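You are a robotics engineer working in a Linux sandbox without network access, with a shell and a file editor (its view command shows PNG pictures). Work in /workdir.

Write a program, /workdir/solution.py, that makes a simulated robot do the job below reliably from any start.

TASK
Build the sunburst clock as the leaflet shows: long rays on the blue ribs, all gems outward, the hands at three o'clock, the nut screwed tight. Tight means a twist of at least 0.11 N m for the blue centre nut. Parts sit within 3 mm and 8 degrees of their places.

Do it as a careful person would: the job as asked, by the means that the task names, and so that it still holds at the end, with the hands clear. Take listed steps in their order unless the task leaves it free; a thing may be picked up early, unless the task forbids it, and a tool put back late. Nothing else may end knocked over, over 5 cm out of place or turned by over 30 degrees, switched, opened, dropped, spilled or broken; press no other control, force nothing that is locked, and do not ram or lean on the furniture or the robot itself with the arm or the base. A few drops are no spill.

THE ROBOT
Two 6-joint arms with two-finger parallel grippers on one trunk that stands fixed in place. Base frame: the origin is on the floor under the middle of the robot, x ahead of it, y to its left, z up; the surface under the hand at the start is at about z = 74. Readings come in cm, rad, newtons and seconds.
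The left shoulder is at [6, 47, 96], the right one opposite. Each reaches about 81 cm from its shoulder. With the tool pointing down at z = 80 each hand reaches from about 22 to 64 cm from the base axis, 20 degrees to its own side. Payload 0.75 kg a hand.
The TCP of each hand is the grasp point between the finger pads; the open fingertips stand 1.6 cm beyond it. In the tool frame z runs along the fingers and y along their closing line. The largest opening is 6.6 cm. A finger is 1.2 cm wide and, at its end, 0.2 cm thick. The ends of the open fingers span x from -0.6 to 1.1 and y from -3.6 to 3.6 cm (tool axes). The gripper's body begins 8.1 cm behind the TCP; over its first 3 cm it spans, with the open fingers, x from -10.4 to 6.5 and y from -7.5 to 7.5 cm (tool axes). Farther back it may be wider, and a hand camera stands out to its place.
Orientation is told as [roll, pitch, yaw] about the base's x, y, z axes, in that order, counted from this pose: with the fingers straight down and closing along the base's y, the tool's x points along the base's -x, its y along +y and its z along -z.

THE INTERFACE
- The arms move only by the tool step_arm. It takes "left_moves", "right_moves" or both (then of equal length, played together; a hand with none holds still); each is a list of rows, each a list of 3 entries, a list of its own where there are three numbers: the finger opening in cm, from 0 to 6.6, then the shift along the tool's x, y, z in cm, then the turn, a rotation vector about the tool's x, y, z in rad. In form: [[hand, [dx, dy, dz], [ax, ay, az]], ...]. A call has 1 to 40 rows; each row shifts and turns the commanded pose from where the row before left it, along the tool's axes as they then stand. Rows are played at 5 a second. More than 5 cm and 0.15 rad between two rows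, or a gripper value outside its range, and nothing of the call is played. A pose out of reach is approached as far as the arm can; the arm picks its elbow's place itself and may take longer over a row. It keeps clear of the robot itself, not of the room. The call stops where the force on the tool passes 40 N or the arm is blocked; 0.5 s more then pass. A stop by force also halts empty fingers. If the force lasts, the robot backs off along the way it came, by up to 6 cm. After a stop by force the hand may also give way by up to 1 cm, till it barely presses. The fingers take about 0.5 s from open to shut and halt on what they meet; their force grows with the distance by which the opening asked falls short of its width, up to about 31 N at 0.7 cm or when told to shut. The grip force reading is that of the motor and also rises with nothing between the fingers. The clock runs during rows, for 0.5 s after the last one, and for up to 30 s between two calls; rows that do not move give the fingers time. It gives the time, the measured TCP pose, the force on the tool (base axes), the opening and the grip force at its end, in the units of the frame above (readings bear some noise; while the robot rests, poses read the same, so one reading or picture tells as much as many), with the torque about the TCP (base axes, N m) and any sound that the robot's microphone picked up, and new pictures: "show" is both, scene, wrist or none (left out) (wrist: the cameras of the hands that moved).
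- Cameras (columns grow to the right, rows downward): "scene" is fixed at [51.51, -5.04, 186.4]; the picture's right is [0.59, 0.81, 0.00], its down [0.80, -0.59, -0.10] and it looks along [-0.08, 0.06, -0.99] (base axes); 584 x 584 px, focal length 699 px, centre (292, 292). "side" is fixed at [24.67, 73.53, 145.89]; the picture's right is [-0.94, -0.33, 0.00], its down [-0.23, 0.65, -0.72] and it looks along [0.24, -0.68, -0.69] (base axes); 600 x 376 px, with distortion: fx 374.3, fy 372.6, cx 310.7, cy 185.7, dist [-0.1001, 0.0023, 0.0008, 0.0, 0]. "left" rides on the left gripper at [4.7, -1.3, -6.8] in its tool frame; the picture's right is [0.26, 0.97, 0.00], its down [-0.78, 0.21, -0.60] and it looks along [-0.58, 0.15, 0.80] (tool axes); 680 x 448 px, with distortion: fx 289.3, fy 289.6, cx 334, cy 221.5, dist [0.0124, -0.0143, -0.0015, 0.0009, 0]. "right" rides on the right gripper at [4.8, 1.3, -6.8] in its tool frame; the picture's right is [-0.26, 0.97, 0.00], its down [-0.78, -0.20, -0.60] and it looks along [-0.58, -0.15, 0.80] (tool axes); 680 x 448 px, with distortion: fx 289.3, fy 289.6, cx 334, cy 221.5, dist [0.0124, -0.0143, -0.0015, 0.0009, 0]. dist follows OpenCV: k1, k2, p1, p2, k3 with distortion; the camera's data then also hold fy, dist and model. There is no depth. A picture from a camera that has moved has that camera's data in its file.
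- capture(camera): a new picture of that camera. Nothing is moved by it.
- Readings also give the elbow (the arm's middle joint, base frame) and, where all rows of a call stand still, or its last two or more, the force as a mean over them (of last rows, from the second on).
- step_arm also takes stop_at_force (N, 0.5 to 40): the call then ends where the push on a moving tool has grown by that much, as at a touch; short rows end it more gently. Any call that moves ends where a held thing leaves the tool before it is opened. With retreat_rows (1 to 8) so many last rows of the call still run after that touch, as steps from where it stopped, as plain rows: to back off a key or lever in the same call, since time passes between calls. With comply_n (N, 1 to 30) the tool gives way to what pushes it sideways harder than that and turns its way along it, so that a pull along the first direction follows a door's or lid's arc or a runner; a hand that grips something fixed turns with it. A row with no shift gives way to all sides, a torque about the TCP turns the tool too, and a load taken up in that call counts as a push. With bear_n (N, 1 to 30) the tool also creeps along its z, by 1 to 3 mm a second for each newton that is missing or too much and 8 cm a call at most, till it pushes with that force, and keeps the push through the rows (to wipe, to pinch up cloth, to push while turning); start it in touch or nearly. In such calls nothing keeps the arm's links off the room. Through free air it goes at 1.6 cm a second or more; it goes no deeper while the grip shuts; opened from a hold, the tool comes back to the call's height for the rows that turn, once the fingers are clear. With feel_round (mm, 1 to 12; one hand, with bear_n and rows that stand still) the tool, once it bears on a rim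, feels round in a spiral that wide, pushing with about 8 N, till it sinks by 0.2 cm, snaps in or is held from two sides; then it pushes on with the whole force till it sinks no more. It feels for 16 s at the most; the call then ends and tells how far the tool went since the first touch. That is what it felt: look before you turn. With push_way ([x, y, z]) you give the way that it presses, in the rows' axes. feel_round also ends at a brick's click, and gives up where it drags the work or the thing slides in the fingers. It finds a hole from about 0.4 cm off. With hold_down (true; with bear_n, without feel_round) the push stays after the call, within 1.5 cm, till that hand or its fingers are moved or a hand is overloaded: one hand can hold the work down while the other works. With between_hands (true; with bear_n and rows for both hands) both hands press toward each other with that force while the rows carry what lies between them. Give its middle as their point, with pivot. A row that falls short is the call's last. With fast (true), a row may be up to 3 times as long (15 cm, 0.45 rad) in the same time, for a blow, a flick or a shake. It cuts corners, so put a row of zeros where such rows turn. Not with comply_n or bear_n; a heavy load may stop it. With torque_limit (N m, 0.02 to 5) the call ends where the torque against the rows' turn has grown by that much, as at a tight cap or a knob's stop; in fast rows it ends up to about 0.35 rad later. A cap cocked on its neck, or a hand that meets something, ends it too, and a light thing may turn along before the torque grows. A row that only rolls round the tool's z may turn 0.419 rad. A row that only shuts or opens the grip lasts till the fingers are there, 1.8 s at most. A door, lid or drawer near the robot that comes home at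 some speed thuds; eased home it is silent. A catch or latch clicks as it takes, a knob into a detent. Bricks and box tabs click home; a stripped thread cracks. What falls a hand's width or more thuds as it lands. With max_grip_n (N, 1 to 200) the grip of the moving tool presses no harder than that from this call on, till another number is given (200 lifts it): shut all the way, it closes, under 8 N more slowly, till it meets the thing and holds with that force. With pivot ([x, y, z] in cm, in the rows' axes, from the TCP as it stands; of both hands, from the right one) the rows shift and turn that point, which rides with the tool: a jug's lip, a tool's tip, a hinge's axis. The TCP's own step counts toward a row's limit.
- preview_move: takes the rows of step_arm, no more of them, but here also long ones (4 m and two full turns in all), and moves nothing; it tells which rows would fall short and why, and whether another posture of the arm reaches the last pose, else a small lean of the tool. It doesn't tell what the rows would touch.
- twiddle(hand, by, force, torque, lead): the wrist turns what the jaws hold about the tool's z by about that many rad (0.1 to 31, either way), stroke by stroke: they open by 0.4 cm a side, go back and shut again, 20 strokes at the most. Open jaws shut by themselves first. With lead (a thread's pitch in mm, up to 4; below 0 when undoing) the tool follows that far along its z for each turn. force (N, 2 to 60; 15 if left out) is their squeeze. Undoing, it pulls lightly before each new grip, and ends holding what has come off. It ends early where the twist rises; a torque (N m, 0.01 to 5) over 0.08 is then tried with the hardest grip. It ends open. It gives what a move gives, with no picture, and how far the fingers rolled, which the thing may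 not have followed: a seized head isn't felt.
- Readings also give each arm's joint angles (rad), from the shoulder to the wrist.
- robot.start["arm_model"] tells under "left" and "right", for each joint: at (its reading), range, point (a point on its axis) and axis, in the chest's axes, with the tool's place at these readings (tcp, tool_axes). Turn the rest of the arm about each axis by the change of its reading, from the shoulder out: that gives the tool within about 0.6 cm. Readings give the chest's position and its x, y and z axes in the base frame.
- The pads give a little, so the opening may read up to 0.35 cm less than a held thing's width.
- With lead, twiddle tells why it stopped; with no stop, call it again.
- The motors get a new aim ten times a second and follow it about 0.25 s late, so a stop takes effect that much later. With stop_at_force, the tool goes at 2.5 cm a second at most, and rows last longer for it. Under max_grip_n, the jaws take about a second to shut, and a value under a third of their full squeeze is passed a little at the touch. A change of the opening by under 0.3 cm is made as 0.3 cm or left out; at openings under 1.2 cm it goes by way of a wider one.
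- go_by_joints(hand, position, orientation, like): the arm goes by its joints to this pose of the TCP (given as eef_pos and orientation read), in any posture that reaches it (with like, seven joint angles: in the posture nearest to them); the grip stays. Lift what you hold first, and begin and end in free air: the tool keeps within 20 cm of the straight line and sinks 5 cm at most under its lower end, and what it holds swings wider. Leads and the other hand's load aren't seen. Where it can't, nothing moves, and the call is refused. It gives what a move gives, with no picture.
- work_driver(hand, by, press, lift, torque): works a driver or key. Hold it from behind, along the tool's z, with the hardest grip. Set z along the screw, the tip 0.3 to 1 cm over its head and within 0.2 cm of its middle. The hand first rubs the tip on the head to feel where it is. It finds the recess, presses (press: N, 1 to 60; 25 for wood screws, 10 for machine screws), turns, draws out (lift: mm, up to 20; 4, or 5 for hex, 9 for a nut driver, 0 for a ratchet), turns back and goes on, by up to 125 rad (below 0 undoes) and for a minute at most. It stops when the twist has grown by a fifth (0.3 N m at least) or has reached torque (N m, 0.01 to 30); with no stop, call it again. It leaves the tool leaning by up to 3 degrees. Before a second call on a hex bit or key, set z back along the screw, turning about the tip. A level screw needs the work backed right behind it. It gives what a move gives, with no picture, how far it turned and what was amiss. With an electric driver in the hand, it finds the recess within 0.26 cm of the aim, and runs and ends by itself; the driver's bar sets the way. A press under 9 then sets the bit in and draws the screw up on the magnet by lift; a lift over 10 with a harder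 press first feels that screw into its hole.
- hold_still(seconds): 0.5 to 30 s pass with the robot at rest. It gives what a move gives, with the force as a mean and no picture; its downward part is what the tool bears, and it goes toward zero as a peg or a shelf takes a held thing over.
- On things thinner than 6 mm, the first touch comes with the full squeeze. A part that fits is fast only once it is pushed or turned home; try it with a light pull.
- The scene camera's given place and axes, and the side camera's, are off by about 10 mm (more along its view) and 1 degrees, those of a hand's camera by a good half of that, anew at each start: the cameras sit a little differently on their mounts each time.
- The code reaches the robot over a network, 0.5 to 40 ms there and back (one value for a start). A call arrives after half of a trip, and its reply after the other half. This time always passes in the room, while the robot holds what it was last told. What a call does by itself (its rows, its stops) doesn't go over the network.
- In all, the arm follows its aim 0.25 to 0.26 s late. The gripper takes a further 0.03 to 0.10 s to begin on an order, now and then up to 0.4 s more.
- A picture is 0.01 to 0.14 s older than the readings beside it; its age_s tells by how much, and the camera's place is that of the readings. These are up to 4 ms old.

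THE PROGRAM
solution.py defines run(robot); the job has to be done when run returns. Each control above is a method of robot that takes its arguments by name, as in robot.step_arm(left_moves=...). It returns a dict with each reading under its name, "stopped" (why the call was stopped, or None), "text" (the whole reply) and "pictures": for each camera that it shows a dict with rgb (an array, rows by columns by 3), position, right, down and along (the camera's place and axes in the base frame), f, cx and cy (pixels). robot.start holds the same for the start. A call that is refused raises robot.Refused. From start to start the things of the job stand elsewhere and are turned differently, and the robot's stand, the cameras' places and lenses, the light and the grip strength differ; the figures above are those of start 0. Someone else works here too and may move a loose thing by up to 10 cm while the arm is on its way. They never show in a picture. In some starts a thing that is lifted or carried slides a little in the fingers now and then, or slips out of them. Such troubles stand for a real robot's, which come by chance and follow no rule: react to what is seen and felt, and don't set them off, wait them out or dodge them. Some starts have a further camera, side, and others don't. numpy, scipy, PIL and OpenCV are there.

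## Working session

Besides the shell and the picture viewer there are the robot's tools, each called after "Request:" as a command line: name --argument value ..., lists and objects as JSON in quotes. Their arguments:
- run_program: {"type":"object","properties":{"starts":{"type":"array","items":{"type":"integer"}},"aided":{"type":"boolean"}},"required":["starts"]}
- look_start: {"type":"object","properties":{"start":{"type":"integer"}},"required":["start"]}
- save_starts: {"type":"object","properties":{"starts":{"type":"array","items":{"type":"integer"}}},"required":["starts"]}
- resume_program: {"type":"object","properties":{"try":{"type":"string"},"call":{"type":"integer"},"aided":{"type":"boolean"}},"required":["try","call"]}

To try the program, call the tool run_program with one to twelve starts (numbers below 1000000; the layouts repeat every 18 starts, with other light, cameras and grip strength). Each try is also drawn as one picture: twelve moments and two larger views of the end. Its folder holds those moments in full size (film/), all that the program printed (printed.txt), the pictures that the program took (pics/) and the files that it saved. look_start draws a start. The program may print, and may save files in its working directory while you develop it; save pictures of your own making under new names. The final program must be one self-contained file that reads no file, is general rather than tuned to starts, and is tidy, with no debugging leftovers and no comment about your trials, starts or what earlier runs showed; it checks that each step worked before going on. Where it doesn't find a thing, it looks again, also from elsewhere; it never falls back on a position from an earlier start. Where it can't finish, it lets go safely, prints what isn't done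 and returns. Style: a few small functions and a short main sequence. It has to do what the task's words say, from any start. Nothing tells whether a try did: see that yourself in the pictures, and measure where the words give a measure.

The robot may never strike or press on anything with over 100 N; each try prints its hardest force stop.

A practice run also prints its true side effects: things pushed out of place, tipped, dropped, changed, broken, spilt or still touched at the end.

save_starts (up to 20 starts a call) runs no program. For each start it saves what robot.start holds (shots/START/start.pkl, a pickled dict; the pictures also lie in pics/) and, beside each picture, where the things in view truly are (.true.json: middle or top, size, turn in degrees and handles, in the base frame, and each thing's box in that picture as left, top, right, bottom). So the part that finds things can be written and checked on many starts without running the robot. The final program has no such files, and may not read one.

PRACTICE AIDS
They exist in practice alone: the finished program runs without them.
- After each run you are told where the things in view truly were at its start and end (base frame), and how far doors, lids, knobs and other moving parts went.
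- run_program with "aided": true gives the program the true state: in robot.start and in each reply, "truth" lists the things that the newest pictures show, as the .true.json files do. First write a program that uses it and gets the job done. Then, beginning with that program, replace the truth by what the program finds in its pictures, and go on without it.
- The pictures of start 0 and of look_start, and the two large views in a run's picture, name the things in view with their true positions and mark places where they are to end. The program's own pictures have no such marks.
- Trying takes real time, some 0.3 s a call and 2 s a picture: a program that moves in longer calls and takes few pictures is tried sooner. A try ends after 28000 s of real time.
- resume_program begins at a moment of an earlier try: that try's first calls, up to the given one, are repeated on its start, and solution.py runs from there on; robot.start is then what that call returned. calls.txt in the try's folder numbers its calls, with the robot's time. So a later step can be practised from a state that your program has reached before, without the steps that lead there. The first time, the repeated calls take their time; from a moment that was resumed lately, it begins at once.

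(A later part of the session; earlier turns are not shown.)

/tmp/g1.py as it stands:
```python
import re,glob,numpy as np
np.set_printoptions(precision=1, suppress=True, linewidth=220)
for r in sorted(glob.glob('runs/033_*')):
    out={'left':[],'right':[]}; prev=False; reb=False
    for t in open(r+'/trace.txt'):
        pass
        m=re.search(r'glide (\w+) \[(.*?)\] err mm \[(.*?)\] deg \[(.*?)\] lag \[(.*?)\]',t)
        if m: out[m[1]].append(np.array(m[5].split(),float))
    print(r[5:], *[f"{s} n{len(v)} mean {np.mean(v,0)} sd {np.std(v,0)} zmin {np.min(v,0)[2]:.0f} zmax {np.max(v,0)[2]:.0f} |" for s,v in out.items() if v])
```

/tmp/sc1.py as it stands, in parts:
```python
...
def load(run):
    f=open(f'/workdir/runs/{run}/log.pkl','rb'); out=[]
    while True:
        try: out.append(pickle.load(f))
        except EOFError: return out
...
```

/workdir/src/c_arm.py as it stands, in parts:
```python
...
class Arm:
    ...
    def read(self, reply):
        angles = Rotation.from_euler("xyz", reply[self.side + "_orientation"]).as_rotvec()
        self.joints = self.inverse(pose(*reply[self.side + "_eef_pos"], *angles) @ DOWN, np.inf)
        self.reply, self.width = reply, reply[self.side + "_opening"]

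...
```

Request:
run_program --starts '[76,61,85,48,68,52]' --aided true

```text
start 76: the program ran to its end; ended at 1618 s after 809 calls; force stops 0; side effects: none; picture: runs/034_start76/film.png
truly, at the start (base frame, cm): long ray middle [61.9, 29.1, 75.8], turned 90.0 degrees; short ray middle [43.3, -48.5, 75.8], turned -80.0 degrees; short ray middle [49.1, -42.9, 75.8], turned 103.0 degrees; long ray middle [63.8, 18.5, 75.8], turned -91.0 degrees; short ray middle [36.9, -37.7, 75.6], turned -69.0 degrees; short ray middle [39.5, -29.8, 75.8], turned 100.0 degrees; long ray middle [63.8, 13.5, 75.8], turned -90.0 degrees; short ray middle [37.1, 27.6, 75.7], turned 62.0 degrees; short ray middle [44.5, 18.5, 75.8], turned -91.0 degrees; long ray middle [58.4, 3.5, 75.8], turned -83.0 degrees; short ray middle [37.9, 10.9, 75.8], turned -16.0 degrees; short ray middle [39.6, 1.8, 75.8], turned 93.0 degrees; clock dial middle [61.0, -37.0, 75.7], turned -84.0 degrees; hour hand middle [63.3, -50.5, 75.4], turned 86.0 degrees; minute hand middle [54.2, -48.5, 75.4], turned -90.0 degrees; blue centre nut middle [53.9, 18.6, 76.1], turned 91.0 degrees
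truly, at the end (base frame, cm): long ray middle [53.4, -2.3, 77.9], turned 1.0 degrees; short ray middle [57.7, -18.1, 77.9], turned -148.0 degrees; short ray middle [60.5, -15.2, 77.9], turned -119.0 degrees; long ray middle [44.5, -11.6, 77.9], turned 91.0 degrees; short ray middle [49.8, -18.3, 77.9], turned 151.0 degrees; short ray middle [46.9, -15.5, 77.9], turned 121.0 degrees; long ray middle [53.8, -20.5, 77.9], turned -179.0 degrees; short ray middle [57.4, -4.5, 77.9], turned -29.0 degrees; short ray middle [49.6, -4.7, 77.9], turned 31.0 degrees; long ray middle [62.7, -11.2, 77.9], turned -89.0 degrees; short ray middle [60.3, -7.3, 77.9], turned -58.0 degrees; short ray middle [46.8, -7.7, 77.9], turned 62.0 degrees; clock dial middle [53.6, -11.4, 79.0], turned -89.0 degrees; hour hand middle [53.5, -12.7, 80.2], turned 176.0 degrees; minute hand middle [55.8, -11.5, 81.1], turned -93.0 degrees; blue centre nut middle [53.6, -11.4, 82.6], turned -11.0 degrees
cpu 101 sim 1618.3 calls 810

start 61: the program ran to its end; ended at 1563 s after 793 calls; force stops 0; side effects: none; picture: runs/034_start61/film.png
truly, at the start (base frame, cm): long ray middle [53.4, 38.8, 74.6], turned 79.0 degrees; short ray middle [34.9, -43.2, 75.8], turned -78.0 degrees; short ray middle [40.4, -36.4, 75.8], turned -3.0 degrees; long ray middle [53.8, 23.5, 75.8], turned -91.0 degrees; short ray middle [34.7, -29.5, 75.8], turned 173.0 degrees; short ray middle [25.8, -26.5, 74.6], turned 25.0 degrees; long ray middle [53.8, 18.5, 75.8], turned -90.0 degrees; short ray middle [26.2, 36.5, 74.6], turned -15.0 degrees; short ray middle [34.5, 23.5, 75.8], turned -91.0 degrees; long ray middle [50.4, 15.2, 75.8], turned 93.0 degrees; short ray middle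 [31.0, 16.7, 75.8], turned -69.0 degrees; short ray middle [33.3, 10.2, 75.8], turned 119.0 degrees; clock dial middle [53.2, -29.0, 75.7], turned 169.0 degrees; hour hand middle [46.5, -48.9, 75.4], turned 108.0 degrees; minute hand middle [44.2, -43.5, 75.4], turned -90.0 degrees; blue centre nut middle [42.4, 26.6, 76.1], turned 162.0 degrees
truly, at the end (base frame, cm): long ray middle [43.7, -15.6, 77.9], turned -179.0 degrees; short ray middle [47.6, -13.2, 77.9], turned -149.0 degrees; short ray middle [50.3, -2.4, 77.9], turned -59.0 degrees; long ray middle [34.4, -6.7, 77.9], turned 92.0 degrees; short ray middle [50.4, -10.3, 77.9], turned -119.0 degrees; short ray middle [39.8, -13.3, 77.9], turned 151.0 degrees; long ray middle [52.6, -6.3, 77.9], turned -89.0 degrees; short ray middle [39.5, 0.2, 77.9], turned 31.0 degrees; short ray middle [36.7, -2.7, 77.9], turned 61.0 degrees; long ray middle [43.4, 2.6, 77.9], turned 1.0 degrees; short ray middle [47.3, 0.4, 77.9], turned -29.0 degrees; short ray middle [36.8, -10.6, 77.9], turned 121.0 degrees; clock dial middle [43.5, -6.5, 79.0], turned -89.0 degrees; hour hand middle [43.5, -7.7, 80.2], turned 177.0 degrees; minute hand middle [45.7, -6.6, 81.1], turned -94.0 degrees; blue centre nut middle [43.5, -6.5, 82.6], turned -15.0 degrees
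cpu 113 sim 1563.4 calls 794

start 85: the program ran to its end; ended at 1278 s after 673 calls; force stops 0; side effects: none; picture: runs/034_start85/film.png
truly, at the start (base frame, cm): long ray middle [55.8, 35.1, 75.8], turned -51.0 degrees; short ray middle [26.7, -40.4, 74.8], turned 180.0 degrees; short ray middle [34.7, -35.6, 75.8], turned 123.0 degrees; long ray middle [53.8, 23.5, 75.8], turned -91.0 degrees; short ray middle [28.4, -28.8, 75.8], turned -177.0 degrees; short ray middle [34.5, -26.5, 75.8], turned -92.0 degrees; long ray middle [53.8, 18.5, 75.8], turned -90.0 degrees; short ray middle [33.9, 31.4, 75.8], turned -25.0 degrees; short ray middle [34.5, 23.5, 75.8], turned -91.0 degrees; long ray middle [58.0, 10.3, 75.8], turned 13.0 degrees; short ray middle [34.5, 18.5, 75.8], turned -92.0 degrees; short ray middle [40.1, 8.9, 75.8], turned -28.0 degrees; clock dial middle [50.7, -29.7, 75.7], turned 104.0 degrees; hour hand middle [48.6, -48.3, 75.4], turned -61.0 degrees; minute hand middle [44.2, -43.5, 75.4], turned -90.0 degrees; blue centre nut middle [42.4, 20.8, 76.1], turned 44.0 degrees
truly, at the end (base frame, cm): long ray middle [52.7, -6.3, 77.9], turned -90.0 degrees; short ray middle [39.8, -13.2, 77.9], turned 151.0 degrees; short ray middle [50.4, -10.3, 77.9], turned -120.0 degrees; long ray middle [43.7, -15.5, 77.9], turned -180.0 degrees; short ray middle [47.6, -13.1, 77.9], turned -150.0 degrees; short ray middle [36.8, -10.3, 77.9], turned 120.0 degrees; long ray middle [43.6, 2.7, 77.9], turned 0.0 degrees; short ray middle [39.7, 0.4, 77.9], turned 30.0 degrees; short ray middle [36.8, -2.5, 77.9], turned 60.0 degrees; long ray middle [34.5, -6.4, 77.9], turned 90.0 degrees; short ray middle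 [47.5, 0.4, 77.9], turned -30.0 degrees; short ray middle [50.4, -2.4, 77.9], turned -60.0 degrees; clock dial middle [43.6, -6.4, 79.0], turned -90.0 degrees; hour hand middle [43.5, -7.6, 80.2], turned 175.0 degrees; minute hand middle [45.8, -6.6, 81.1], turned -95.0 degrees; blue centre nut middle [43.6, -6.4, 82.6], turned 160.0 degrees
cpu 76 sim 1277.5 calls 674

start 48: the program ran to its end; ended at 1280 s after 678 calls; force stops 0; side effects: none; picture: runs/034_start48/film.png
truly, at the start (base frame, cm): long ray middle [53.2, 40.3, 75.8], turned 157.0 degrees; short ray middle [32.5, -31.3, 75.8], turned -120.0 degrees; short ray middle [33.9, -25.6, 75.8], turned -75.0 degrees; long ray middle [56.2, 32.8, 75.8], turned -84.0 degrees; short ray middle [32.3, -21.5, 75.8], turned -90.0 degrees; short ray middle [40.9, -15.7, 75.8], turned -25.0 degrees; long ray middle [58.8, 28.5, 75.8], turned -90.0 degrees; short ray middle [40.4, 48.3, 75.5], turned 141.0 degrees; short ray middle [41.3, 34.0, 75.8], turned 72.0 degrees; long ray middle [57.5, 21.6, 75.8], turned -27.0 degrees; short ray middle [37.2, 27.8, 75.8], turned -67.0 degrees; short ray middle [39.6, 23.5, 75.8], turned -90.0 degrees; clock dial middle [52.8, -22.0, 75.7], turned -7.0 degrees; hour hand middle [56.6, -39.3, 75.4], turned 145.0 degrees; minute hand middle [49.2, -33.5, 75.4], turned -90.0 degrees; blue centre nut middle [44.9, 28.1, 76.1], turned -131.0 degrees
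truly, at the end (base frame, cm): long ray middle [48.2, 12.8, 77.9], turned 1.0 degrees; short ray middle [41.7, -0.4, 77.9], turned 121.0 degrees; short ray middle [44.7, -3.2, 77.9], turned 151.0 degrees; long ray middle [57.5, 3.9, 77.9], turned -88.0 degrees; short ray middle [55.3, -0.1, 77.9], turned -119.0 degrees; short ray middle [52.5, -3.0, 77.9], turned -149.0 degrees; long ray middle [48.6, -5.4, 77.9], turned -179.0 degrees; short ray middle [44.4, 10.4, 77.9], turned 31.0 degrees; short ray middle [41.6, 7.5, 77.9], turned 61.0 degrees; long ray middle [39.4, 3.5, 77.9], turned 91.0 degrees; short ray middle [55.2, 7.8, 77.9], turned -59.0 degrees; short ray middle [52.2, 10.6, 77.9], turned -29.0 degrees; clock dial middle [48.4, 3.7, 79.0], turned -89.0 degrees; hour hand middle [48.4, 2.4, 80.2], turned 176.0 degrees; minute hand middle [50.6, 3.5, 81.1], turned -94.0 degrees; blue centre nut middle [48.4, 3.7, 82.6], turned 179.0 degrees
cpu 72 sim 1279.8 calls 679

start 68: the program ran to its end; ended at 1536 s after 769 calls; force stops 0; side effects: none; picture: runs/034_start68/film.png
truly, at the start (base frame, cm): long ray middle [56.3, 33.2, 75.5], turned -123.0 degrees; short ray middle [45.9, -47.7, 75.8], turned -143.0 degrees; short ray middle [44.6, -41.4, 75.8], turned -88.0 degrees; long ray middle [61.3, 20.6, 75.8], turned -99.0 degrees; short ray middle [46.3, -34.3, 75.8], turned 88.0 degrees; short ray middle [36.9, -22.7, 75.6], turned -70.0 degrees; long ray middle [63.8, 13.5, 75.8], turned -90.0 degrees; short ray middle [43.9, 26.1, 75.8], turned -146.0 degrees; short ray middle [44.5, 18.5, 75.8], turned -91.0 degrees; long ray middle [63.8, 8.6, 75.8], turned -89.0 degrees; short ray middle [44.5, 13.5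, 75.8], turned -92.0 degrees; short ray middle [37.0, 6.7, 75.7], turned 135.0 degrees; clock dial middle [60.8, -35.0, 75.7], turned 38.0 degrees; hour hand middle [63.3, -48.5, 75.4], turned -90.0 degrees; minute hand middle [54.2, -48.5, 75.4], turned -90.0 degrees; blue centre nut middle [51.4, 17.1, 76.1], turned 54.0 degrees
truly, at the end (base frame, cm): long ray middle [53.9, -2.0, 77.9], turned 1.0 degrees; short ray middle [47.4, -15.2, 77.9], turned 121.0 degrees; short ray middle [58.2, -17.9, 77.9], turned -149.0 degrees; long ray middle [45.0, -11.3, 77.9], turned 91.0 degrees; short ray middle [50.3, -18.0, 77.9], turned 151.0 degrees; short ray middle [61.0, -14.9, 77.9], turned -118.0 degrees; long ray middle [63.2, -10.9, 77.9], turned -88.0 degrees; short ray middle [50.0, -4.4, 77.9], turned 31.0 degrees; short ray middle [60.8, -7.1, 77.9], turned -59.0 degrees; long ray middle [54.3, -20.2, 77.9], turned -179.0 degrees; short ray middle [57.9, -4.3, 77.9], turned -29.0 degrees; short ray middle [47.2, -7.4, 77.9], turned 61.0 degrees; clock dial middle [54.1, -11.1, 79.0], turned -89.0 degrees; hour hand middle [54.0, -12.4, 80.2], turned 178.0 degrees; minute hand middle [56.2, -11.3, 81.1], turned -93.0 degrees; blue centre nut middle [54.1, -11.2, 82.6], turned 6.0 degrees
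cpu 96 sim 1535.5 calls 770

start 52: the program ran to its end; ended at 1544 s after 803 calls; force stops 0; side effects: none; picture: runs/034_start52/film.png
truly, at the start (base frame, cm): long ray middle [52.1, 36.1, 75.8], turned 111.0 degrees; short ray middle [38.2, -39.2, 75.8], turned -7.0 degrees; short ray middle [34.9, -27.9, 75.8], turned -53.0 degrees; long ray middle [58.8, 28.5, 75.8], turned -91.0 degrees; short ray middle [43.5, -25.5, 75.8], turned -106.0 degrees; short ray middle [39.7, -17.3, 75.8], turned -97.0 degrees; long ray middle [58.8, 23.5, 75.8], turned -90.0 degrees; short ray middle [36.6, 40.7, 75.8], turned -8.0 degrees; short ray middle [39.5, 28.5, 75.8], turned -91.0 degrees; long ray middle [58.8, 18.5, 75.8], turned -89.0 degrees; short ray middle [35.2, 23.8, 75.8], turned 115.0 degrees; short ray middle [32.0, 18.8, 75.7], turned -77.0 degrees; clock dial middle [56.0, -27.0, 75.7], turned -84.0 degrees; hour hand middle [58.0, -45.1, 75.4], turned -161.0 degrees; minute hand middle [49.2, -38.5, 75.4], turned -90.0 degrees; blue centre nut middle [45.8, 26.1, 76.1], turned -90.0 degrees
truly, at the end (base frame, cm): long ray middle [48.4, 7.7, 77.9], turned 1.0 degrees; short ray middle [52.7, -8.1, 77.9], turned -148.0 degrees; short ray middle [41.9, -5.5, 77.9], turned 121.0 degrees; long ray middle [39.5, -1.6, 77.9], turned 91.0 degrees; short ray middle [44.9, -8.2, 77.9], turned 151.0 degrees; short ray middle [55.3, 2.7, 77.9], turned -59.0 degrees; long ray middle [48.9, -10.5, 77.9], turned -179.0 degrees; short ray middle [55.5, -5.1, 77.9], turned -118.0 degrees; short ray middle [52.4, 5.5, 77.9], turned -29.0 degrees; long ray middle [57.7, -1.2, 77.9], turned -89.0 degrees; short ray middle [44.6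, 5.3, 77.9], turned 31.0 degrees; short ray middle [41.8, 2.4, 77.9], turned 62.0 degrees; clock dial middle [48.6, -1.4, 79.0], turned -89.0 degrees; hour hand middle [48.6, -2.6, 80.2], turned 177.0 degrees; minute hand middle [50.8, -1.5, 81.1], turned -93.0 degrees; blue centre nut middle [48.6, -1.4, 82.6], turned -167.0 degrees
cpu 95 sim 1543.5 calls 804
```

```bash
cd /workdir; cp -r src src_034; sed -i 's/033_/034_/' /tmp/g1.py; python3 /tmp/g1.py; for r in runs/034_*; do echo == $r; grep -E "MISHAP|REJECT|DRAG|TIGHT|NOT LOC|UNDER|FEEL|SLID|!!|rebase" $r/trace.txt | cut -c1-220 | head -30; done
```

```text
034_start48 left n86 mean [-1.3  0.4 -0.5] sd [1.1 1.3 1.9] zmin -5 zmax 2 | right n30 mean [-0.9 -0.3  0.7] sd [1.6 1.4 2.5] zmin -5 zmax 4 |
034_start52 left n36 mean [-1.5  1.8  0.8] sd [2.3 2.  2.6] zmin -4 zmax 5 | right n104 mean [-0.5 -1.2 -0.7] sd [1.2 1.3 2.2] zmin -6 zmax 4 |
034_start61 left n52 mean [-1.5  1.1  0.1] sd [1.6 1.3 2.7] zmin -6 zmax 8 | right n70 mean [-0.5  0.1  1.2] sd [1.3 1.2 1.7] zmin -3 zmax 5 |
034_start68 left n32 mean [-1.5  1.4 -0. ] sd [1.5 1.  2.1] zmin -5 zmax 3 | right n104 mean [-1.7 -1.  -1.3] sd [1.5 1.3 2.4] zmin -6 zmax 4 |
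034_start76 left n30 mean [-1.5  0.7 -0.5] sd [1.2 2.3 2.6] zmin -5 zmax 6 | right n108 mean [-0.5 -1.  -1.6] sd [1.8 1.4 2.8] zmin -12 zmax 4 |
034_start85 left n36 mean [-1.4  1.5  0.4] sd [1.4 1.4 2.3] zmin -4 zmax 5 | right n72 mean [-0.5 -0.8 -0.1] sd [2.1 2.1 2.2] zmin -6 zmax 4 |
== runs/034_start48
[630 1167s] !! step_arm stopped in row 3 (left hand): the held thing left the tool; the commanded pose is now the measured one ['stopped in row 3 (left hand): the held thing left the tool; the commanded pose is now the m
[630 1167s]    rebase [-1.36 -0.35 -0.05  0.06 -0.9   1.36]
[630 1167s] MISHAP stopped in row 3 (left hand): the held thing left the tool; the commanded pose is now the measured one
[655 1216s] DRAG 6.3
[668 1246s] DRAG 5.0
[668 1246s] TIGHT True
== runs/034_start52
[61 136s]    NOT LOCATED long ray [58.86 28.82 75.57 -0.09  0.46 -1.23] tilt 0
[61 136s] MISHAP the long ray cannot be taken from where it seemed to be
[741 1386s] DRAG 7.6
[754 1417s] DRAG 7.0
[767 1448s] DRAG 6.0
[780 1478s] DRAG 5.3
[793 1509s] DRAG 3.6
[793 1509s] TIGHT True
== runs/034_start61
[39 88s] MISHAP the long ray cannot be taken from where it seemed to be
[41 95s] MISHAP the short ray cannot be taken from where it seemed to be
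[118 251s] MISHAP no long ray is to be seen
[125 269s] MISHAP the long ray cannot be taken from where it seemed to be
[127 277s] MISHAP no long ray is to be seen
[257 549s] FEEL True [-0.13 -0.05  0.11] 3.0
[332 673s] FEEL False [-0.01  0.01  0.32] 22.3
[336 679s] SLID -1
[755 1468s] DRAG 7.1
[769 1498s] DRAG 6.4
[783 1529s] DRAG 4.5
[783 1529s] TIGHT True
== runs/034_start68
[720 1408s] DRAG 7.8
[733 1439s] DRAG 7.0
[746 1471s] DRAG 5.4
[759 1502s] DRAG 4.2
[759 1502s] TIGHT True
== runs/034_start76
[74 174s]    NOT LOCATED long ray [  61.78   29.23   75.54    0.14    0.15 -179.8 ] tilt 0
[74 174s] MISHAP the long ray cannot be taken from where it seemed to be
[165 381s] MISHAP no long ray is to be seen
[760 1494s] DRAG 6.9
[773 1524s] DRAG 6.3
[786 1554s] DRAG 5.2
[799 1586s] DRAG 4.3
[799 1586s] TIGHT True
== runs/034_start85
[300 611s] FEEL False [-0.29 -0.13  0.81] 13.3
[304 617s] SLID -1
[649 1213s] DRAG 6.0
[663 1244s] DRAG 5.0
[663 1244s] TIGHT True
```

View /workdir/runs/034_start76/film.png

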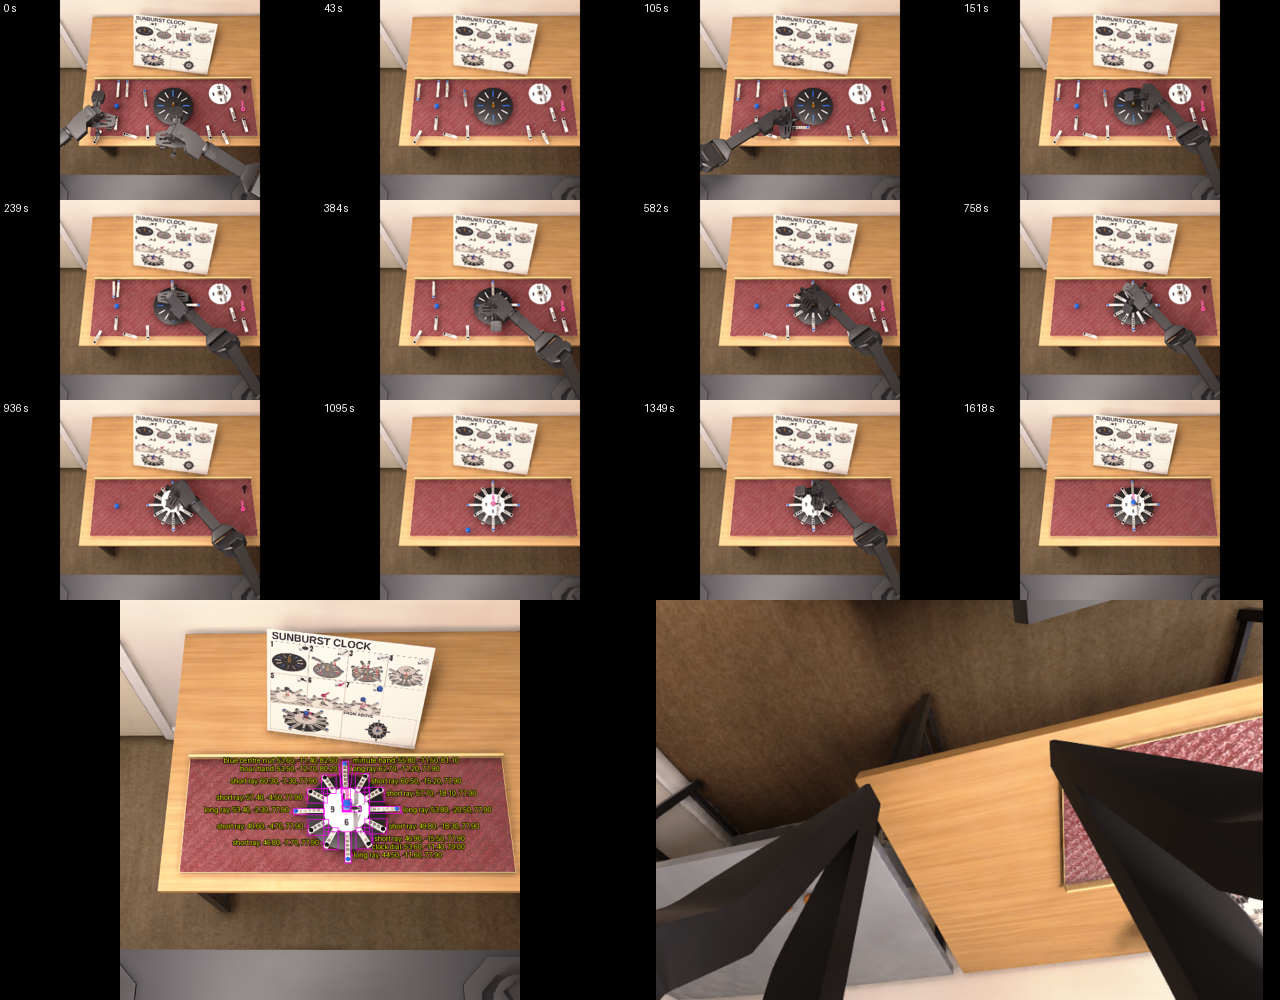

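```bash
cd /workdir; cat /tmp/n1.py; for r in 034_start52 034_start68; do echo == $r; python3 /tmp/n1.py $r | tail -60; done
```

```text
import sys,re; sys.path.insert(0,'/workdir/dev')
import base, numpy as np
for run in sys.argv[1:]:
    L=base.load('/workdir/runs/'+run); T=open(f'/workdir/runs/{run}/trace.txt').read().split('\n')
    ev={}
    for t in T:
        m=re.match(r'\[(\d+) .*turn j6 (\S+)/(\S+) torque (\S+)',t)
        if m: ev[int(m[1])]=f'j6 {np.degrees(float(m[2])):.0f}/{np.degrees(float(m[3])):.0f} T {m[4]}'
        m=re.match(r'\[(\d+) .*(DRAG.*|screw \w+|grip \S+ \S+)',t)
        if m: ev[int(m[1])]=ev.get(int(m[1]),'')+' '+m[2]
    first=min(n for n in ev if 'screw True' in ev[n]); print(run)
    for l in L[first-22:]:
        tr=l['reply'].get('truth') or []
        if isinstance(tr,dict): tr=tr.get('things',[])
        d={t['name']:t for t in tr}
        s=' '.join(f"{k.split()[-2]} {d[k]['yaw']:.0f}" for k in ('blue centre nut','minute hand','hour hand') if k in d)
        if l['n'] in ev or s: print('  ',l['n'],ev.get(l['n'],''),'|',s)
== 034_start52
   744  | centre 178 minute -100 hour 171
   745  | centre 178 minute -100 hour 171
   746  grip 0 2.32 | centre 178 minute -100 hour 171
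   747 j6 -19/-19 T -0.02 screw False | centre -179 minute -97 hour 174
   748  grip 3.55 3.5 | centre -179 minute -97 hour 174
   749  | centre -179 minute -97 hour 174
   750  | centre -179 minute -97 hour 174
   751  | centre -179 minute -97 hour 174
   752  | centre -179 minute -97 hour 174
   753  | centre -179 minute -97 hour 174
   754  DRAG 7.0 | centre -179 minute -97 hour 174
   755  | centre -179 minute -97 hour 174
   756  | centre -179 minute -97 hour 174
   757  | centre -179 minute -97 hour 174
   758  | centre -179 minute -97 hour 174
   759  grip 0 2.32 | centre -179 minute -97 hour 174
   760 j6 -27/-29 T -0.17 screw False | centre -178 minute -96 hour 175
   761  grip 3.55 3.51 | centre -178 minute -96 hour 175
   762  | centre -178 minute -96 hour 175
   763  | centre -178 minute -96 hour 175
   764  | centre -178 minute -96 hour 175
   765  | centre -178 minute -96 hour 175
   766  | centre -178 minute -96 hour 175
   767  DRAG 6.0 | centre -178 minute -96 hour 175
   768  | centre -178 minute -96 hour 175
   769  | centre -178 minute -96 hour 175
   770  | centre -178 minute -96 hour 175
   771  | centre -178 minute -96 hour 175
   772  grip 0 2.32 | centre -178 minute -95 hour 175
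   773 j6 -33/-35 T -0.28 screw False | centre -176 minute -94 hour 176
   774  grip 3.55 3.57 | centre -176 minute -94 hour 176
   775  | centre -176 minute -94 hour 176
   776  | centre -176 minute -94 hour 176
   777  | centre -176 minute -94 hour 176
   778  | centre -176 minute -94 hour 176
   779  | centre -176 minute -94 hour 176
   780  DRAG 5.3 | centre -176 minute -94 hour 176
   781  | centre -176 minute -94 hour 176
   782  | centre -176 minute -94 hour 176
   783  | centre -176 minute -94 hour 176
   784  | centre -176 minute -94 hour 176
   785  grip 0 2.32 | centre -176 minute -94 hour 176
   786 j6 -40/-41 T -0.18 screw False | centre -167 minute -93 hour 177
   787  grip 3.55 3.59 | centre -167 minute -93 hour 177
   788  | centre -167 minute -93 hour 177
   789  | centre -167 minute -93 hour 177
   790  | centre -167 minute -93 hour 177
   791  | centre -167 minute -93 hour 177
   792  | centre -167 minute -93 hour 177
   793  DRAG 3.6 | centre -167 minute -93 hour 177
   794  | centre -167 minute -93 hour 177
   795  | centre -167 minute -93 hour 177
   796  | centre -167 minute -93 hour 177
   797  | centre -167 minute -93 hour 177
   798  | centre -167 minute -93 hour 177
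   799  | centre -167 minute -93 hour 177
   800  grip 6.6 6.59 | centre -167 minute -93 hour 177
   801  | centre -167 minute -93 hour 177
   802  | centre -167 minute -93 hour 177
   803  | centre -167 minute -93 hour 177
== 034_start68
   710  grip 0 2.27 | centre -21 minute -96 hour 175
   711 j6 -58/-56 T 0.20 | centre -22 minute -97 hour 174
   712 j6 -42/-41 T 0.23 | centre -36 minute -98 hour 173
   713 j6 -27/-24 T 0.39 screw True | centre -49 minute -99 hour 172
   714  grip 3.55 3.57 | centre -49 minute -99 hour 172
   715  | centre -49 minute -99 hour 172
   716  | centre -49 minute -99 hour 172
   717  | centre -49 minute -99 hour 172
   718  | centre -49 minute -99 hour 172
   719  | centre -49 minute -99 hour 172
   720  DRAG 7.8 | centre -49 minute -99 hour 172
   721  | centre -49 minute -99 hour 172
   722  | centre -49 minute -99 hour 172
   723  | centre -49 minute -99 hour 172
   724  | centre -49 minute -99 hour 172
   725  grip 0 2.24 | centre -49 minute -99 hour 172
   726 j6 -43/-45 T -0.34 screw False | centre -35 minute -96 hour 175
   727  grip 3.55 3.53 | centre -35 minute -96 hour 175
   728  | centre -35 minute -96 hour 175
   729  | centre -35 minute -96 hour 175
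   730  | centre -35 minute -96 hour 175
   731  | centre -35 minute -96 hour 175
   732  | centre -35 minute -96 hour 175
   733  DRAG 7.0 | centre -35 minute -96 hour 175
   734  | centre -35 minute -96 hour 175
   735  | centre -35 minute -96 hour 175
   736  | centre -35 minute -96 hour 175
   737  | centre -35 minute -96 hour 175
   738  grip 0 2.31 | centre -35 minute -96 hour 175
   739 j6 -53/-53 T -0.16 screw False | centre -25 minute -94 hour 177
   740  grip 3.55 3.53 | centre -24 minute -94 hour 177
   741  | centre -24 minute -94 hour 177
   742  | centre -24 minute -94 hour 177
   743  | centre -24 minute -94 hour 177
   744  | centre -24 minute -94 hour 177
   745  | centre -24 minute -94 hour 177
   746  DRAG 5.4 | centre -24 minute -94 hour 177
   747  | centre -24 minute -94 hour 177
   748  | centre -24 minute -94 hour 177
   749  | centre -24 minute -94 hour 177
   750  | centre -24 minute -94 hour 177
   751  grip 0 2.31 | centre -25 minute -94 hour 177
   752 j6 -58/-59 T -0.11 screw False | centre 6 minute -93 hour 178
   753  grip 3.55 3.5 | centre 6 minute -93 hour 178
   754  | centre 6 minute -93 hour 178
   755  | centre 6 minute -93 hour 178
   756  | centre 6 minute -93 hour 178
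   757  | centre 6 minute -93 hour 178
   758  | centre 6 minute -93 hour 178
   759  DRAG 4.2 | centre 6 minute -93 hour 178
   760  | centre 6 minute -93 hour 178
   761  | centre 6 minute -93 hour 178
   762  | centre 6 minute -93 hour 178
   763  | centre 6 minute -93 hour 178
   764  | centre 6 minute -93 hour 178
   765  | centre 6 minute -93 hour 178
   766  grip 6.6 6.61 | centre 6 minute -93 hour 178
   767  | centre 6 minute -93 hour 178
   768  | centre 6 minute -93 hour 178
   769  | centre 6 minute -93 hour 178
```

```bash
cd /workdir; for r in 034_start68 034_start52 034_start76 034_start61 034_start48 034_start85; do python3 /tmp/n1.py $r | grep -E "j6|DRAG|034|grip 0"; done
```

```text
034_start68
   685  grip 0 2.17 | centre 170 minute -90 hour -180
   686 j6 -57/-56 T 0.05 | centre 156 minute -90 hour -180
   687 j6 -42/-41 T -0.02 | centre 141 minute -90 hour -180
   688 j6 -25/-24 T 0.00 | centre 126 minute -90 hour -180
   689 j6 -8/-7 T -0.02 | centre 111 minute -90 hour -180
   690 j6 10/10 T -0.04 | centre 95 minute -91 hour -180
   691 j6 28/28 T -0.05 | centre 81 minute -91 hour 180
   692 j6 44/44 T 0.04 | centre 66 minute -92 hour 179
   693 j6 60/60 T 0.02 | centre 51 minute -93 hour 178
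   694 j6 74/74 T 0.06 screw False | centre 37 minute -93 hour 178
   700  grip 0 2.2 | centre 37 minute -93 hour 178
   701 j6 -57/-56 T 0.17 | centre 23 minute -94 hour 177
   702 j6 -42/-41 T 0.18 | centre 8 minute -95 hour 176
   703 j6 -26/-24 T 0.20 | centre -7 minute -95 hour 175
   704 j6 -9/-7 T 0.17 screw True | centre -21 minute -96 hour 175
   710  grip 0 2.27 | centre -21 minute -96 hour 175
   711 j6 -58/-56 T 0.20 | centre -22 minute -97 hour 174
   712 j6 -42/-41 T 0.23 | centre -36 minute -98 hour 173
   713 j6 -27/-24 T 0.39 screw True | centre -49 minute -99 hour 172
   720  DRAG 7.8 | centre -49 minute -99 hour 172
   725  grip 0 2.24 | centre -49 minute -99 hour 172
   726 j6 -43/-45 T -0.34 screw False | centre -35 minute -96 hour 175
   733  DRAG 7.0 | centre -35 minute -96 hour 175
   738  grip 0 2.31 | centre -35 minute -96 hour 175
   739 j6 -53/-53 T -0.16 screw False | centre -25 minute -94 hour 177
   746  DRAG 5.4 | centre -24 minute -94 hour 177
   751  grip 0 2.31 | centre -25 minute -94 hour 177
   752 j6 -58/-59 T -0.11 screw False | centre 6 minute -93 hour 178
   759  DRAG 4.2 | centre 6 minute -93 hour 178
034_start52
   704 j6 6/6 T -0.09 | centre -25 minute -91 hour 179
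   705 j6 25/25 T -0.02 | centre -40 minute -92 hour 179
   706 j6 43/43 T -0.04 | centre -55 minute -93 hour 178
   707 j6 58/59 T -0.03 screw False | centre -70 minute -93 hour 177
   713  grip 0 2.22 | centre -71 minute -93 hour 177
   714 j6 -32/-31 T 0.03 | centre -85 minute -94 hour 177
   715 j6 -14/-13 T 0.02 | centre -100 minute -94 hour 176
   716 j6 6/7 T 0.09 | centre -115 minute -95 hour 176
   717 j6 25/26 T 0.10 | centre -129 minute -96 hour 175
   718 j6 42/44 T 0.16 | centre -143 minute -96 hour 174
   719 j6 58/60 T 0.25 screw False | centre -157 minute -97 hour 173
   725  grip 0 2.22 | centre -158 minute -97 hour 173
   726 j6 -34/-31 T 0.32 screw True | centre -168 minute -98 hour 172
   732  grip 0 2.24 | centre -168 minute -98 hour 172
   733 j6 -34/-30 T 0.30 | centre -172 minute -99 hour 172
   734 j6 -15/-12 T 0.33 screw True | centre 178 minute -100 hour 171
   741  DRAG 7.6 | centre 178 minute -100 hour 171
   746  grip 0 2.32 | centre 178 minute -100 hour 171
   747 j6 -19/-19 T -0.02 screw False | centre -179 minute -97 hour 174
   754  DRAG 7.0 | centre -179 minute -97 hour 174
   759  grip 0 2.32 | centre -179 minute -97 hour 174
   760 j6 -27/-29 T -0.17 screw False | centre -178 minute -96 hour 175
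   767  DRAG 6.0 | centre -178 minute -96 hour 175
   772  grip 0 2.32 | centre -178 minute -95 hour 175
   773 j6 -33/-35 T -0.28 screw False | centre -176 minute -94 hour 176
   780  DRAG 5.3 | centre -176 minute -94 hour 176
   785  grip 0 2.32 | centre -176 minute -94 hour 176
   786 j6 -40/-41 T -0.18 screw False | centre -167 minute -93 hour 177
   793  DRAG 3.6 | centre -167 minute -93 hour 177
034_start76
   723 j6 9/9 T -0.01 | centre -156 minute -89 hour 180
   724 j6 26/26 T -0.00 | centre -171 minute -89 hour 180
   725 j6 43/43 T 0.02 | centre 174 minute -89 hour 180
   726 j6 58/58 T -0.01 | centre 159 minute -89 hour 180
   727 j6 73/73 T -0.01 | centre 144 minute -89 hour 180
   728 j6 87/87 T -0.00 screw False | centre 129 minute -89 hour 180
   734  grip 0 2.29 | centre 129 minute -89 hour 180
   735 j6 -73/-73 T 0.05 | centre 116 minute -89 hour 180
   736 j6 -58/-58 T 0.04 | centre 102 minute -90 hour 179
   737 j6 -43/-42 T 0.03 | centre 88 minute -91 hour 178
   738 j6 -26/-26 T 0.11 | centre 74 minute -91 hour 178
   739 j6 -9/-9 T 0.10 | centre 61 minute -92 hour 177
   740 j6 8/9 T 0.14 | centre 48 minute -93 hour 176
   741 j6 26/26 T 0.13 | centre 35 minute -94 hour 175
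   742 j6 42/43 T 0.15 | centre 21 minute -95 hour 174
   743 j6 57/58 T 0.23 | centre 7 minute -96 hour 173
   744 j6 72/73 T 0.29 | centre -6 minute -97 hour 172
   745 j6 86/88 T 0.33 screw True | centre -14 minute -98 hour 171
   751  grip 0 2.33 | centre -13 minute -98 hour 172
   752 j6 -73/-73 T -0.03 | centre -14 minute -98 hour 172
   753 j6 -60/-57 T 0.37 screw True | centre -20 minute -98 hour 171
   760  DRAG 6.9 | centre -20 minute -98 hour 171
   765  grip 0 2.33 | centre -20 minute -98 hour 171
   766 j6 -61/-62 T -0.16 screw False | centre -18 minute -96 hour 173
   773  DRAG 6.3 | centre -18 minute -96 hour 173
   778  grip 0 2.33 | centre -18 minute -96 hour 173
   779 j6 -68/-70 T -0.27 screw False | centre -15 minute -94 hour 175
   786  DRAG 5.2 | centre -15 minute -94 hour 175
   791  grip 0 2.33 | centre -16 minute -95 hour 174
   792 j6 -74/-76 T -0.24 screw False | centre -12 minute -93 hour 176
   799  DRAG 4.3 | centre -11 minute -93 hour 176
034_start61
   718 j6 -25/-24 T 0.01 | centre -171 minute -91 hour 180
   719 j6 -9/-9 T 0.02 | centre 174 minute -91 hour 180
   720 j6 6/6 T 0.02 | centre 159 minute -91 hour 180
   721 j6 21/21 T 0.03 | centre 144 minute -91 hour 180
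   722 j6 36/36 T 0.05 | centre 129 minute -91 hour 180
   723 j6 51/51 T 0.05 | centre 114 minute -91 hour 180
   724 j6 65/66 T 0.06 | centre 99 minute -92 hour 180
   725 j6 80/81 T 0.03 | centre 84 minute -92 hour 179
   726 j6 95/96 T 0.10 | centre 69 minute -93 hour 179
   727 j6 110/111 T 0.08 screw False | centre 54 minute -94 hour 177
   734  grip 0 2.24 | centre 54 minute -94 hour 177
   735 j6 -143/-143 T 0.12 | centre 40 minute -95 hour 177
   736 j6 -128/-128 T 0.16 | centre 25 minute -95 hour 176
   737 j6 -114/-112 T 0.16 | centre 10 minute -96 hour 175
   738 j6 -99/-97 T 0.22 | centre -4 minute -97 hour 175
   739 j6 -84/-83 T 0.26 | centre -19 minute -98 hour 174
   740 j6 -70/-68 T 0.28 screw True | centre -31 minute -98 hour 173
   746  grip 0 2.21 | centre -32 minute -99 hour 173
   747 j6 -146/-143 T 0.35 screw True | centre -43 minute -99 hour 172
   755  DRAG 7.1 | centre -44 minute -99 hour 172
   760  grip 0 2.25 | centre -43 minute -99 hour 172
   761 j6 -130/-132 T -0.23 screw False | centre -40 minute -96 hour 176
   769  DRAG 6.4 | centre -40 minute -96 hour 176
   774  grip 0 2.18 | centre -40 minute -96 hour 176
   775 j6 -139/-141 T -0.17 screw False | centre -15 minute -95 hour 177
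   783  DRAG 4.5 | centre -15 minute -94 hour 177
034_start48
   622  grip 0 2.33 | centre -116 minute -91 hour 178
   623 j6 -54/-53 T 0.07 | centre -129 minute -92 hour 177
   624 j6 -37/-36 T 0.08 | centre -130 minute -93 hour 176
   625 j6 -18/-17 T 0.07 | centre -143 minute -94 hour 175
   626 j6 2/3 T 0.14 | centre -157 minute -95 hour 174
   627 j6 22/23 T 0.09 | centre -171 minute -96 hour 174
   628 j6 41/42 T 0.19 | centre 179 minute -96 hour 173
   629 j6 57/59 T 0.19 | centre 173 minute -97 hour 172
   640  grip 0 2.23 | centre 169 minute -96 hour 174
   641 j6 -49/-47 T 0.30 screw True | centre 167 minute -97 hour 172
   647  grip 0 2.17 | centre 168 minute -97 hour 173
   648 j6 -48/-45 T 0.33 screw True | centre 160 minute -98 hour 172
   655  DRAG 6.3 | centre 160 minute -98 hour 172
   660  grip 0 2.26 | centre 162 minute -96 hour 173
   661 j6 -33/-35 T -0.19 screw False | centre 179 minute -94 hour 175
   668  DRAG 5.0 | centre 179 minute -94 hour 176
034_start85
   612 j6 -45/-45 T 0.03 | centre 24 minute -90 hour 180
   613 j6 -30/-30 T 0.05 | centre 8 minute -90 hour 180
   614 j6 -15/-15 T 0.06 | centre -6 minute -90 hour 180
   615 j6 0/0 T -0.01 | centre -21 minute -90 hour 180
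   616 j6 15/15 T 0.10 | centre -36 minute -90 hour 180
   617 j6 30/30 T 0.04 | centre -51 minute -90 hour 180
   618 j6 45/45 T 0.02 | centre -67 minute -90 hour 180
   619 j6 60/60 T 0.01 | centre -82 minute -90 hour 179
   620 j6 74/75 T 0.03 | centre -96 minute -91 hour 179
   621 j6 89/90 T 0.12 | centre -111 minute -91 hour 178
   622 j6 104/105 T 0.13 screw False | centre -126 minute -92 hour 178
   629  grip 0 2.23 | centre -126 minute -92 hour 178
   630 j6 -151/-150 T 0.09 | centre -140 minute -93 hour 177
   631 j6 -136/-135 T 0.16 | centre -155 minute -93 hour 176
   632 j6 -121/-120 T 0.19 | centre -169 minute -94 hour 176
   633 j6 -107/-105 T 0.27 | centre 176 minute -95 hour 175
   634 j6 -92/-90 T 0.25 screw True | centre 162 minute -96 hour 174
   640  grip 0 2.29 | centre 162 minute -96 hour 174
   641 j6 -152/-150 T 0.31 screw True | centre 157 minute -98 hour 172
   649  DRAG 6.0 | centre 156 minute -98 hour 172
   654  grip 0 2.29 | centre 157 minute -98 hour 172
   655 j6 -136/-138 T -0.23 screw False | centre 159 minute -95 hour 174
   663  DRAG 5.0 | centre 160 minute -95 hour 175
```

```bash
cd /workdir; ls dev src; grep -l "_restore" -r dev /tmp/*.py 2>/dev/null; python3 - <<'E'
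import pickle
for run in ('034_start68','034_start85','034_start48'):
    f=open(f'/workdir/runs/{run}/fits.pkl','rb'); ns=[]
    while True:
        try: st=pickle.load(f)
        except EOFError: break
        if st['what']=='state': ns.append(st['n'])
    print(run,ns[-4:])
E
tail -n +664 runs/034_start68/calls.txt | head -8 | cut -c1-150; grep -n "screw" runs/034_start68/trace.txt | cut -c1-150
```

```text
dev:
__pycache__
ba.py
base.py
cal.py
cal2.py
clk.pkl
clk.py
cls.py
cls2.py
coll.py
ed.py
fake.py
fing.py
fr.py
fv.py
geo.pkl
geo.py
hands.py
hr.py
kin.py
lag.py
lag2.py
lm.py
mont.py
ortho1.py
part1.py
part2.py
plot.py
post1.py
sim.py
st.py
surv.py
surv2.py
t1.py
t2.py
t3.py
tr.sh
truth.py
vis.py

src:
a_geom.py
b_vision.py
c_arm.py
d_job.py
main.py
z_shim.py
dev/st.py
/tmp/solution_019.py
/tmp/x_nut2.py
/tmp/x_nut3.py
/tmp/x_nut4.py
/tmp/x_nut6.py
034_start68 [430, 444, 453, 470]
034_start85 [397, 411, 420, 449]
034_start48 [355, 364, 379, 635]
664 1319.9 s step_arm
665 1322.0 s step_arm
666 1327.6 s step_arm
667 1327.6 s capture
668 1329.4 s step_arm
669 1330.5 s step_arm
670 1331.8 s step_arm
671 1332.9 s step_arm
933:[467 1034s]    screw False 10 torque 0.01 nut [ 0.13  0.   -0.08] w 2.27 tilt 7
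951:[484 1057s]    screw False 10 torque -0.03 nut [ 0.51 -0.32  0.27] w 2.17 tilt 12
967:[499 1079s]    screw False 10 torque -0.02 nut [ 0.2  -0.14  0.07] w 2.13 tilt 12
983:[514 1101s]    screw False 10 torque -0.03 nut [ 0.28 -0.12  0.27] w 2.17 tilt 12
999:[529 1124s]    screw False 10 torque 0.03 nut [ 0.09 -0.12 -0.4 ] w 2.13 tilt 11
1015:[544 1145s]    screw False 10 torque -0.05 nut [ 0.16 -0.14  0.03] w 2.17 tilt 11
1031:[559 1167s]    screw False 10 torque -0.02 nut [ 0.18 -0.09  0.22] w 2.17 tilt 12
1047:[574 1189s]    screw False 10 torque -0.06 nut [ 0.12 -0.08  0.15] w 2.17 tilt 12
1063:[589 1211s]    screw False 10 torque 0.01 nut [ 0.33 -0.15  0.38] w 2.24 tilt 12
1079:[604 1232s]    screw False 10 torque -0.04 nut [ 0.15 -0.03  0.13] w 2.17 tilt 12
1095:[619 1254s]    screw False 10 torque 0.03 nut [ 0.46 -0.18  0.7 ] w 2.2 tilt 12
1111:[634 1276s]    screw False 10 torque -0.02 nut [ 0.25 -0.13  0.07] w 2.17 tilt 12
1127:[649 1298s]    screw False 10 torque -0.07 nut [ 0.07 -0.09 -0.4 ] w 2.13 tilt 12
1143:[664 1320s]    screw False 10 torque -0.02 nut [ 0.21 -0.1  -0.09] w 2.17 tilt 12
1159:[679 1342s]    screw False 10 torque -0.03 nut [ 0.31 -0.16  0.2 ] w 2.24 tilt 12
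1175:[694 1364s]    screw False 10 torque 0.06 nut [ 0.11 -0.06 -0.07] w 2.17 tilt 12
1186:[704 1379s]    screw True 10 torque 0.17 nut [0.09 0.15 0.02] w 2.2 tilt 11
1196:[713 1391s]    screw True 10 torque 0.39 nut [ 0.08  0.23 -0.06] w 2.17 tilt 12
1210:[726 1420s]    screw False 2 torque -0.34 nut [0.03 0.29 0.25] w 2.2 tilt 12
1224:[739 1451s]    screw False 2 torque -0.16 nut [-0.04  0.31  0.23] w 2.2 tilt 12
1238:[752 1483s]    screw False 2 torque -0.11 nut [-0.04  0.2  -0.09] w 2.31 tilt 12
```

```bash
cd /workdir; cat > /tmp/n2.py <<'E'
import sys,re,glob,os; sys.path.insert(0,'/workdir/dev')
import base, numpy as np
for r in sorted(glob.glob('/workdir/runs/03[0-4]_*')):
    T=open(r+'/trace.txt').read()
    dr=[(int(a),float(b)) for a,b in re.findall(r'\[(\d+) \d+s\] DRAG (\S+)',T)]
    if not dr: continue
    L=base.load(r); N={l['n']:l for l in L}; out=[]; n0=None
    for n,d in dr:
        tr=N[n]['reply'].get('truth') or []
        if isinstance(tr,dict): tr=tr.get('things',[])
        t={x['name']:x for x in tr}
        if 'blue centre nut' not in t: continue
        rays=[x['yaw'] for x in tr if 'ray' in x['name']]
        c=np.mean([(y+15)%30-15 for y in rays]) if rays else 0
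        a=t['blue centre nut']['yaw']; n0=a if n0 is None else n0
        out.append(f"[meas {d:.1f} true {-(t['minute hand']['yaw']+90-c):.1f}/{-((t['hour hand']['yaw']%360)-180-c):.1f} undone {(a-n0+180)%360-180:.0f}]")
    print(os.path.basename(r),*out)
E
python3 /tmp/n2.py
```

```text
030_start58 [meas 7.8 true 7.9/6.9 undone 0] [meas 6.9 true 7.0/6.0 undone 0] [meas 5.8 true 6.0/5.0 undone 4] [meas 5.0 true 5.1/4.1 undone 5]
030_start59 [meas 7.6 true 8.0/8.0 undone 0] [meas 6.4 true 7.0/6.0 undone 11] [meas 5.3 true 4.9/4.9 undone 33]
030_start65 [meas 9.0 true 8.7/8.7 undone 0] [meas 8.0 true 7.7/7.7 undone 1] [meas 7.0 true 6.8/6.8 undone 4] [meas 6.2 true 6.0/6.0 undone 5]
030_start70 [meas 6.9 true 7.8/3.8 undone 0] [meas 6.7 true 7.1/3.1 undone 3] [meas 6.6 true 7.1/3.1 undone 4] [meas 5.9 true 6.1/3.1 undone 3]
030_start80 [meas 5.5 true 5.3/6.3 undone 0] [meas 4.7 true 4.8/4.8 undone 9]
031_start20 [meas 6.5 true 7.8/6.8 undone 0] [meas 6.6 true 7.0/6.0 undone 3] [meas 6.0 true 6.0/6.0 undone 4] [meas 7.7 true 8.9/7.9 undone -22] [meas 7.5 true 7.1/7.1 undone -18] [meas 6.3 true 6.0/6.0 undone -17] [meas 5.6 true 6.0/5.0 undone -16] [meas 4.9 true 5.0/5.0 undone -17]
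031_start23 [meas 8.2 true 8.0/8.0 undone 0] [meas 6.8 true 7.2/6.2 undone 15] [meas 5.4 true 6.2/5.2 undone 21] [meas 4.4 true 4.2/4.2 undone 27]
031_start24 [meas 6.0 true 6.5/6.5 undone 0] [meas 4.9 true 5.1/5.1 undone 4]
031_start27 [meas 5.5 true 5.9/5.9 undone 0] [meas 4.4 true 5.1/5.1 undone 21]
031_start28 [meas 6.6 true 6.8/6.8 undone 0] [meas 5.3 true 5.4/5.4 undone 20] [meas 7.6 true 8.1/9.1 undone -17] [meas 6.5 true 7.6/7.6 undone 1] [meas 5.2 true 5.4/5.4 undone 18] [meas 3.7 true 4.4/4.4 undone 28]
031_start31 [meas 8.6 true 8.7/6.7 undone 0] [meas 7.6 true 7.9/5.9 undone 1] [meas 6.7 true 7.2/5.2 undone 5] [meas 5.1 true 5.2/3.2 undone 11]
033_start19 [meas 6.7 true 7.1/7.1 undone 0] [meas 6.6 true 7.1/6.1 undone 2] [meas 5.6 true 6.1/5.1 undone 3] [meas 4.6 true 5.1/4.1 undone 6]
033_start33 [meas 7.1 true 6.8/6.8 undone 0] [meas 6.0 true 6.0/6.0 undone 10] [meas 4.8 true 5.0/5.0 undone 19]
033_start35 [meas 7.1 true 7.9/7.9 undone 0] [meas 6.0 true 6.0/6.0 undone 12] [meas 4.8 true 5.0/5.0 undone 22]
033_start36 [meas 7.7 true 8.0/8.0 undone 0] [meas 6.9 true 7.2/7.2 undone 4] [meas 5.8 true 6.2/5.2 undone 6] [meas 4.7 true 5.2/4.2 undone 15]
033_start61 [meas 6.4 true 7.8/6.8 undone 0] [meas 6.3 true 6.7/6.7 undone 3] [meas 5.5 true 5.8/5.8 undone 4] [meas 4.4 true 5.2/5.2 undone 8]
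034_start48 [meas 6.3 true 7.1/7.1 undone 0] [meas 5.0 true 5.1/5.1 undone 19]
034_start52 [meas 7.6 true 8.9/7.9 undone 0] [meas 7.0 true 8.2/7.2 undone 3] [meas 6.0 true 7.3/6.3 undone 4] [meas 5.3 true 5.2/5.2 undone 6] [meas 3.6 true 4.2/4.2 undone 15]
034_start61 [meas 7.1 true 7.8/6.8 undone 0] [meas 6.4 true 7.1/5.1 undone 4] [meas 4.5 true 5.1/4.1 undone 29]
034_start68 [meas 7.8 true 8.0/7.0 undone 0] [meas 7.0 true 7.2/6.2 undone 14] [meas 5.4 true 5.2/4.2 undone 25] [meas 4.2 true 4.2/3.2 undone 55]
034_start76 [meas 6.9 true 6.8/7.8 undone 0] [meas 6.3 true 6.3/7.3 undone 2] [meas 5.2 true 5.1/6.1 undone 5] [meas 4.3 true 4.2/5.2 undone 9]
034_start85 [meas 6.0 true 6.8/6.8 undone 0] [meas 5.0 true 5.1/5.1 undone 4]
```

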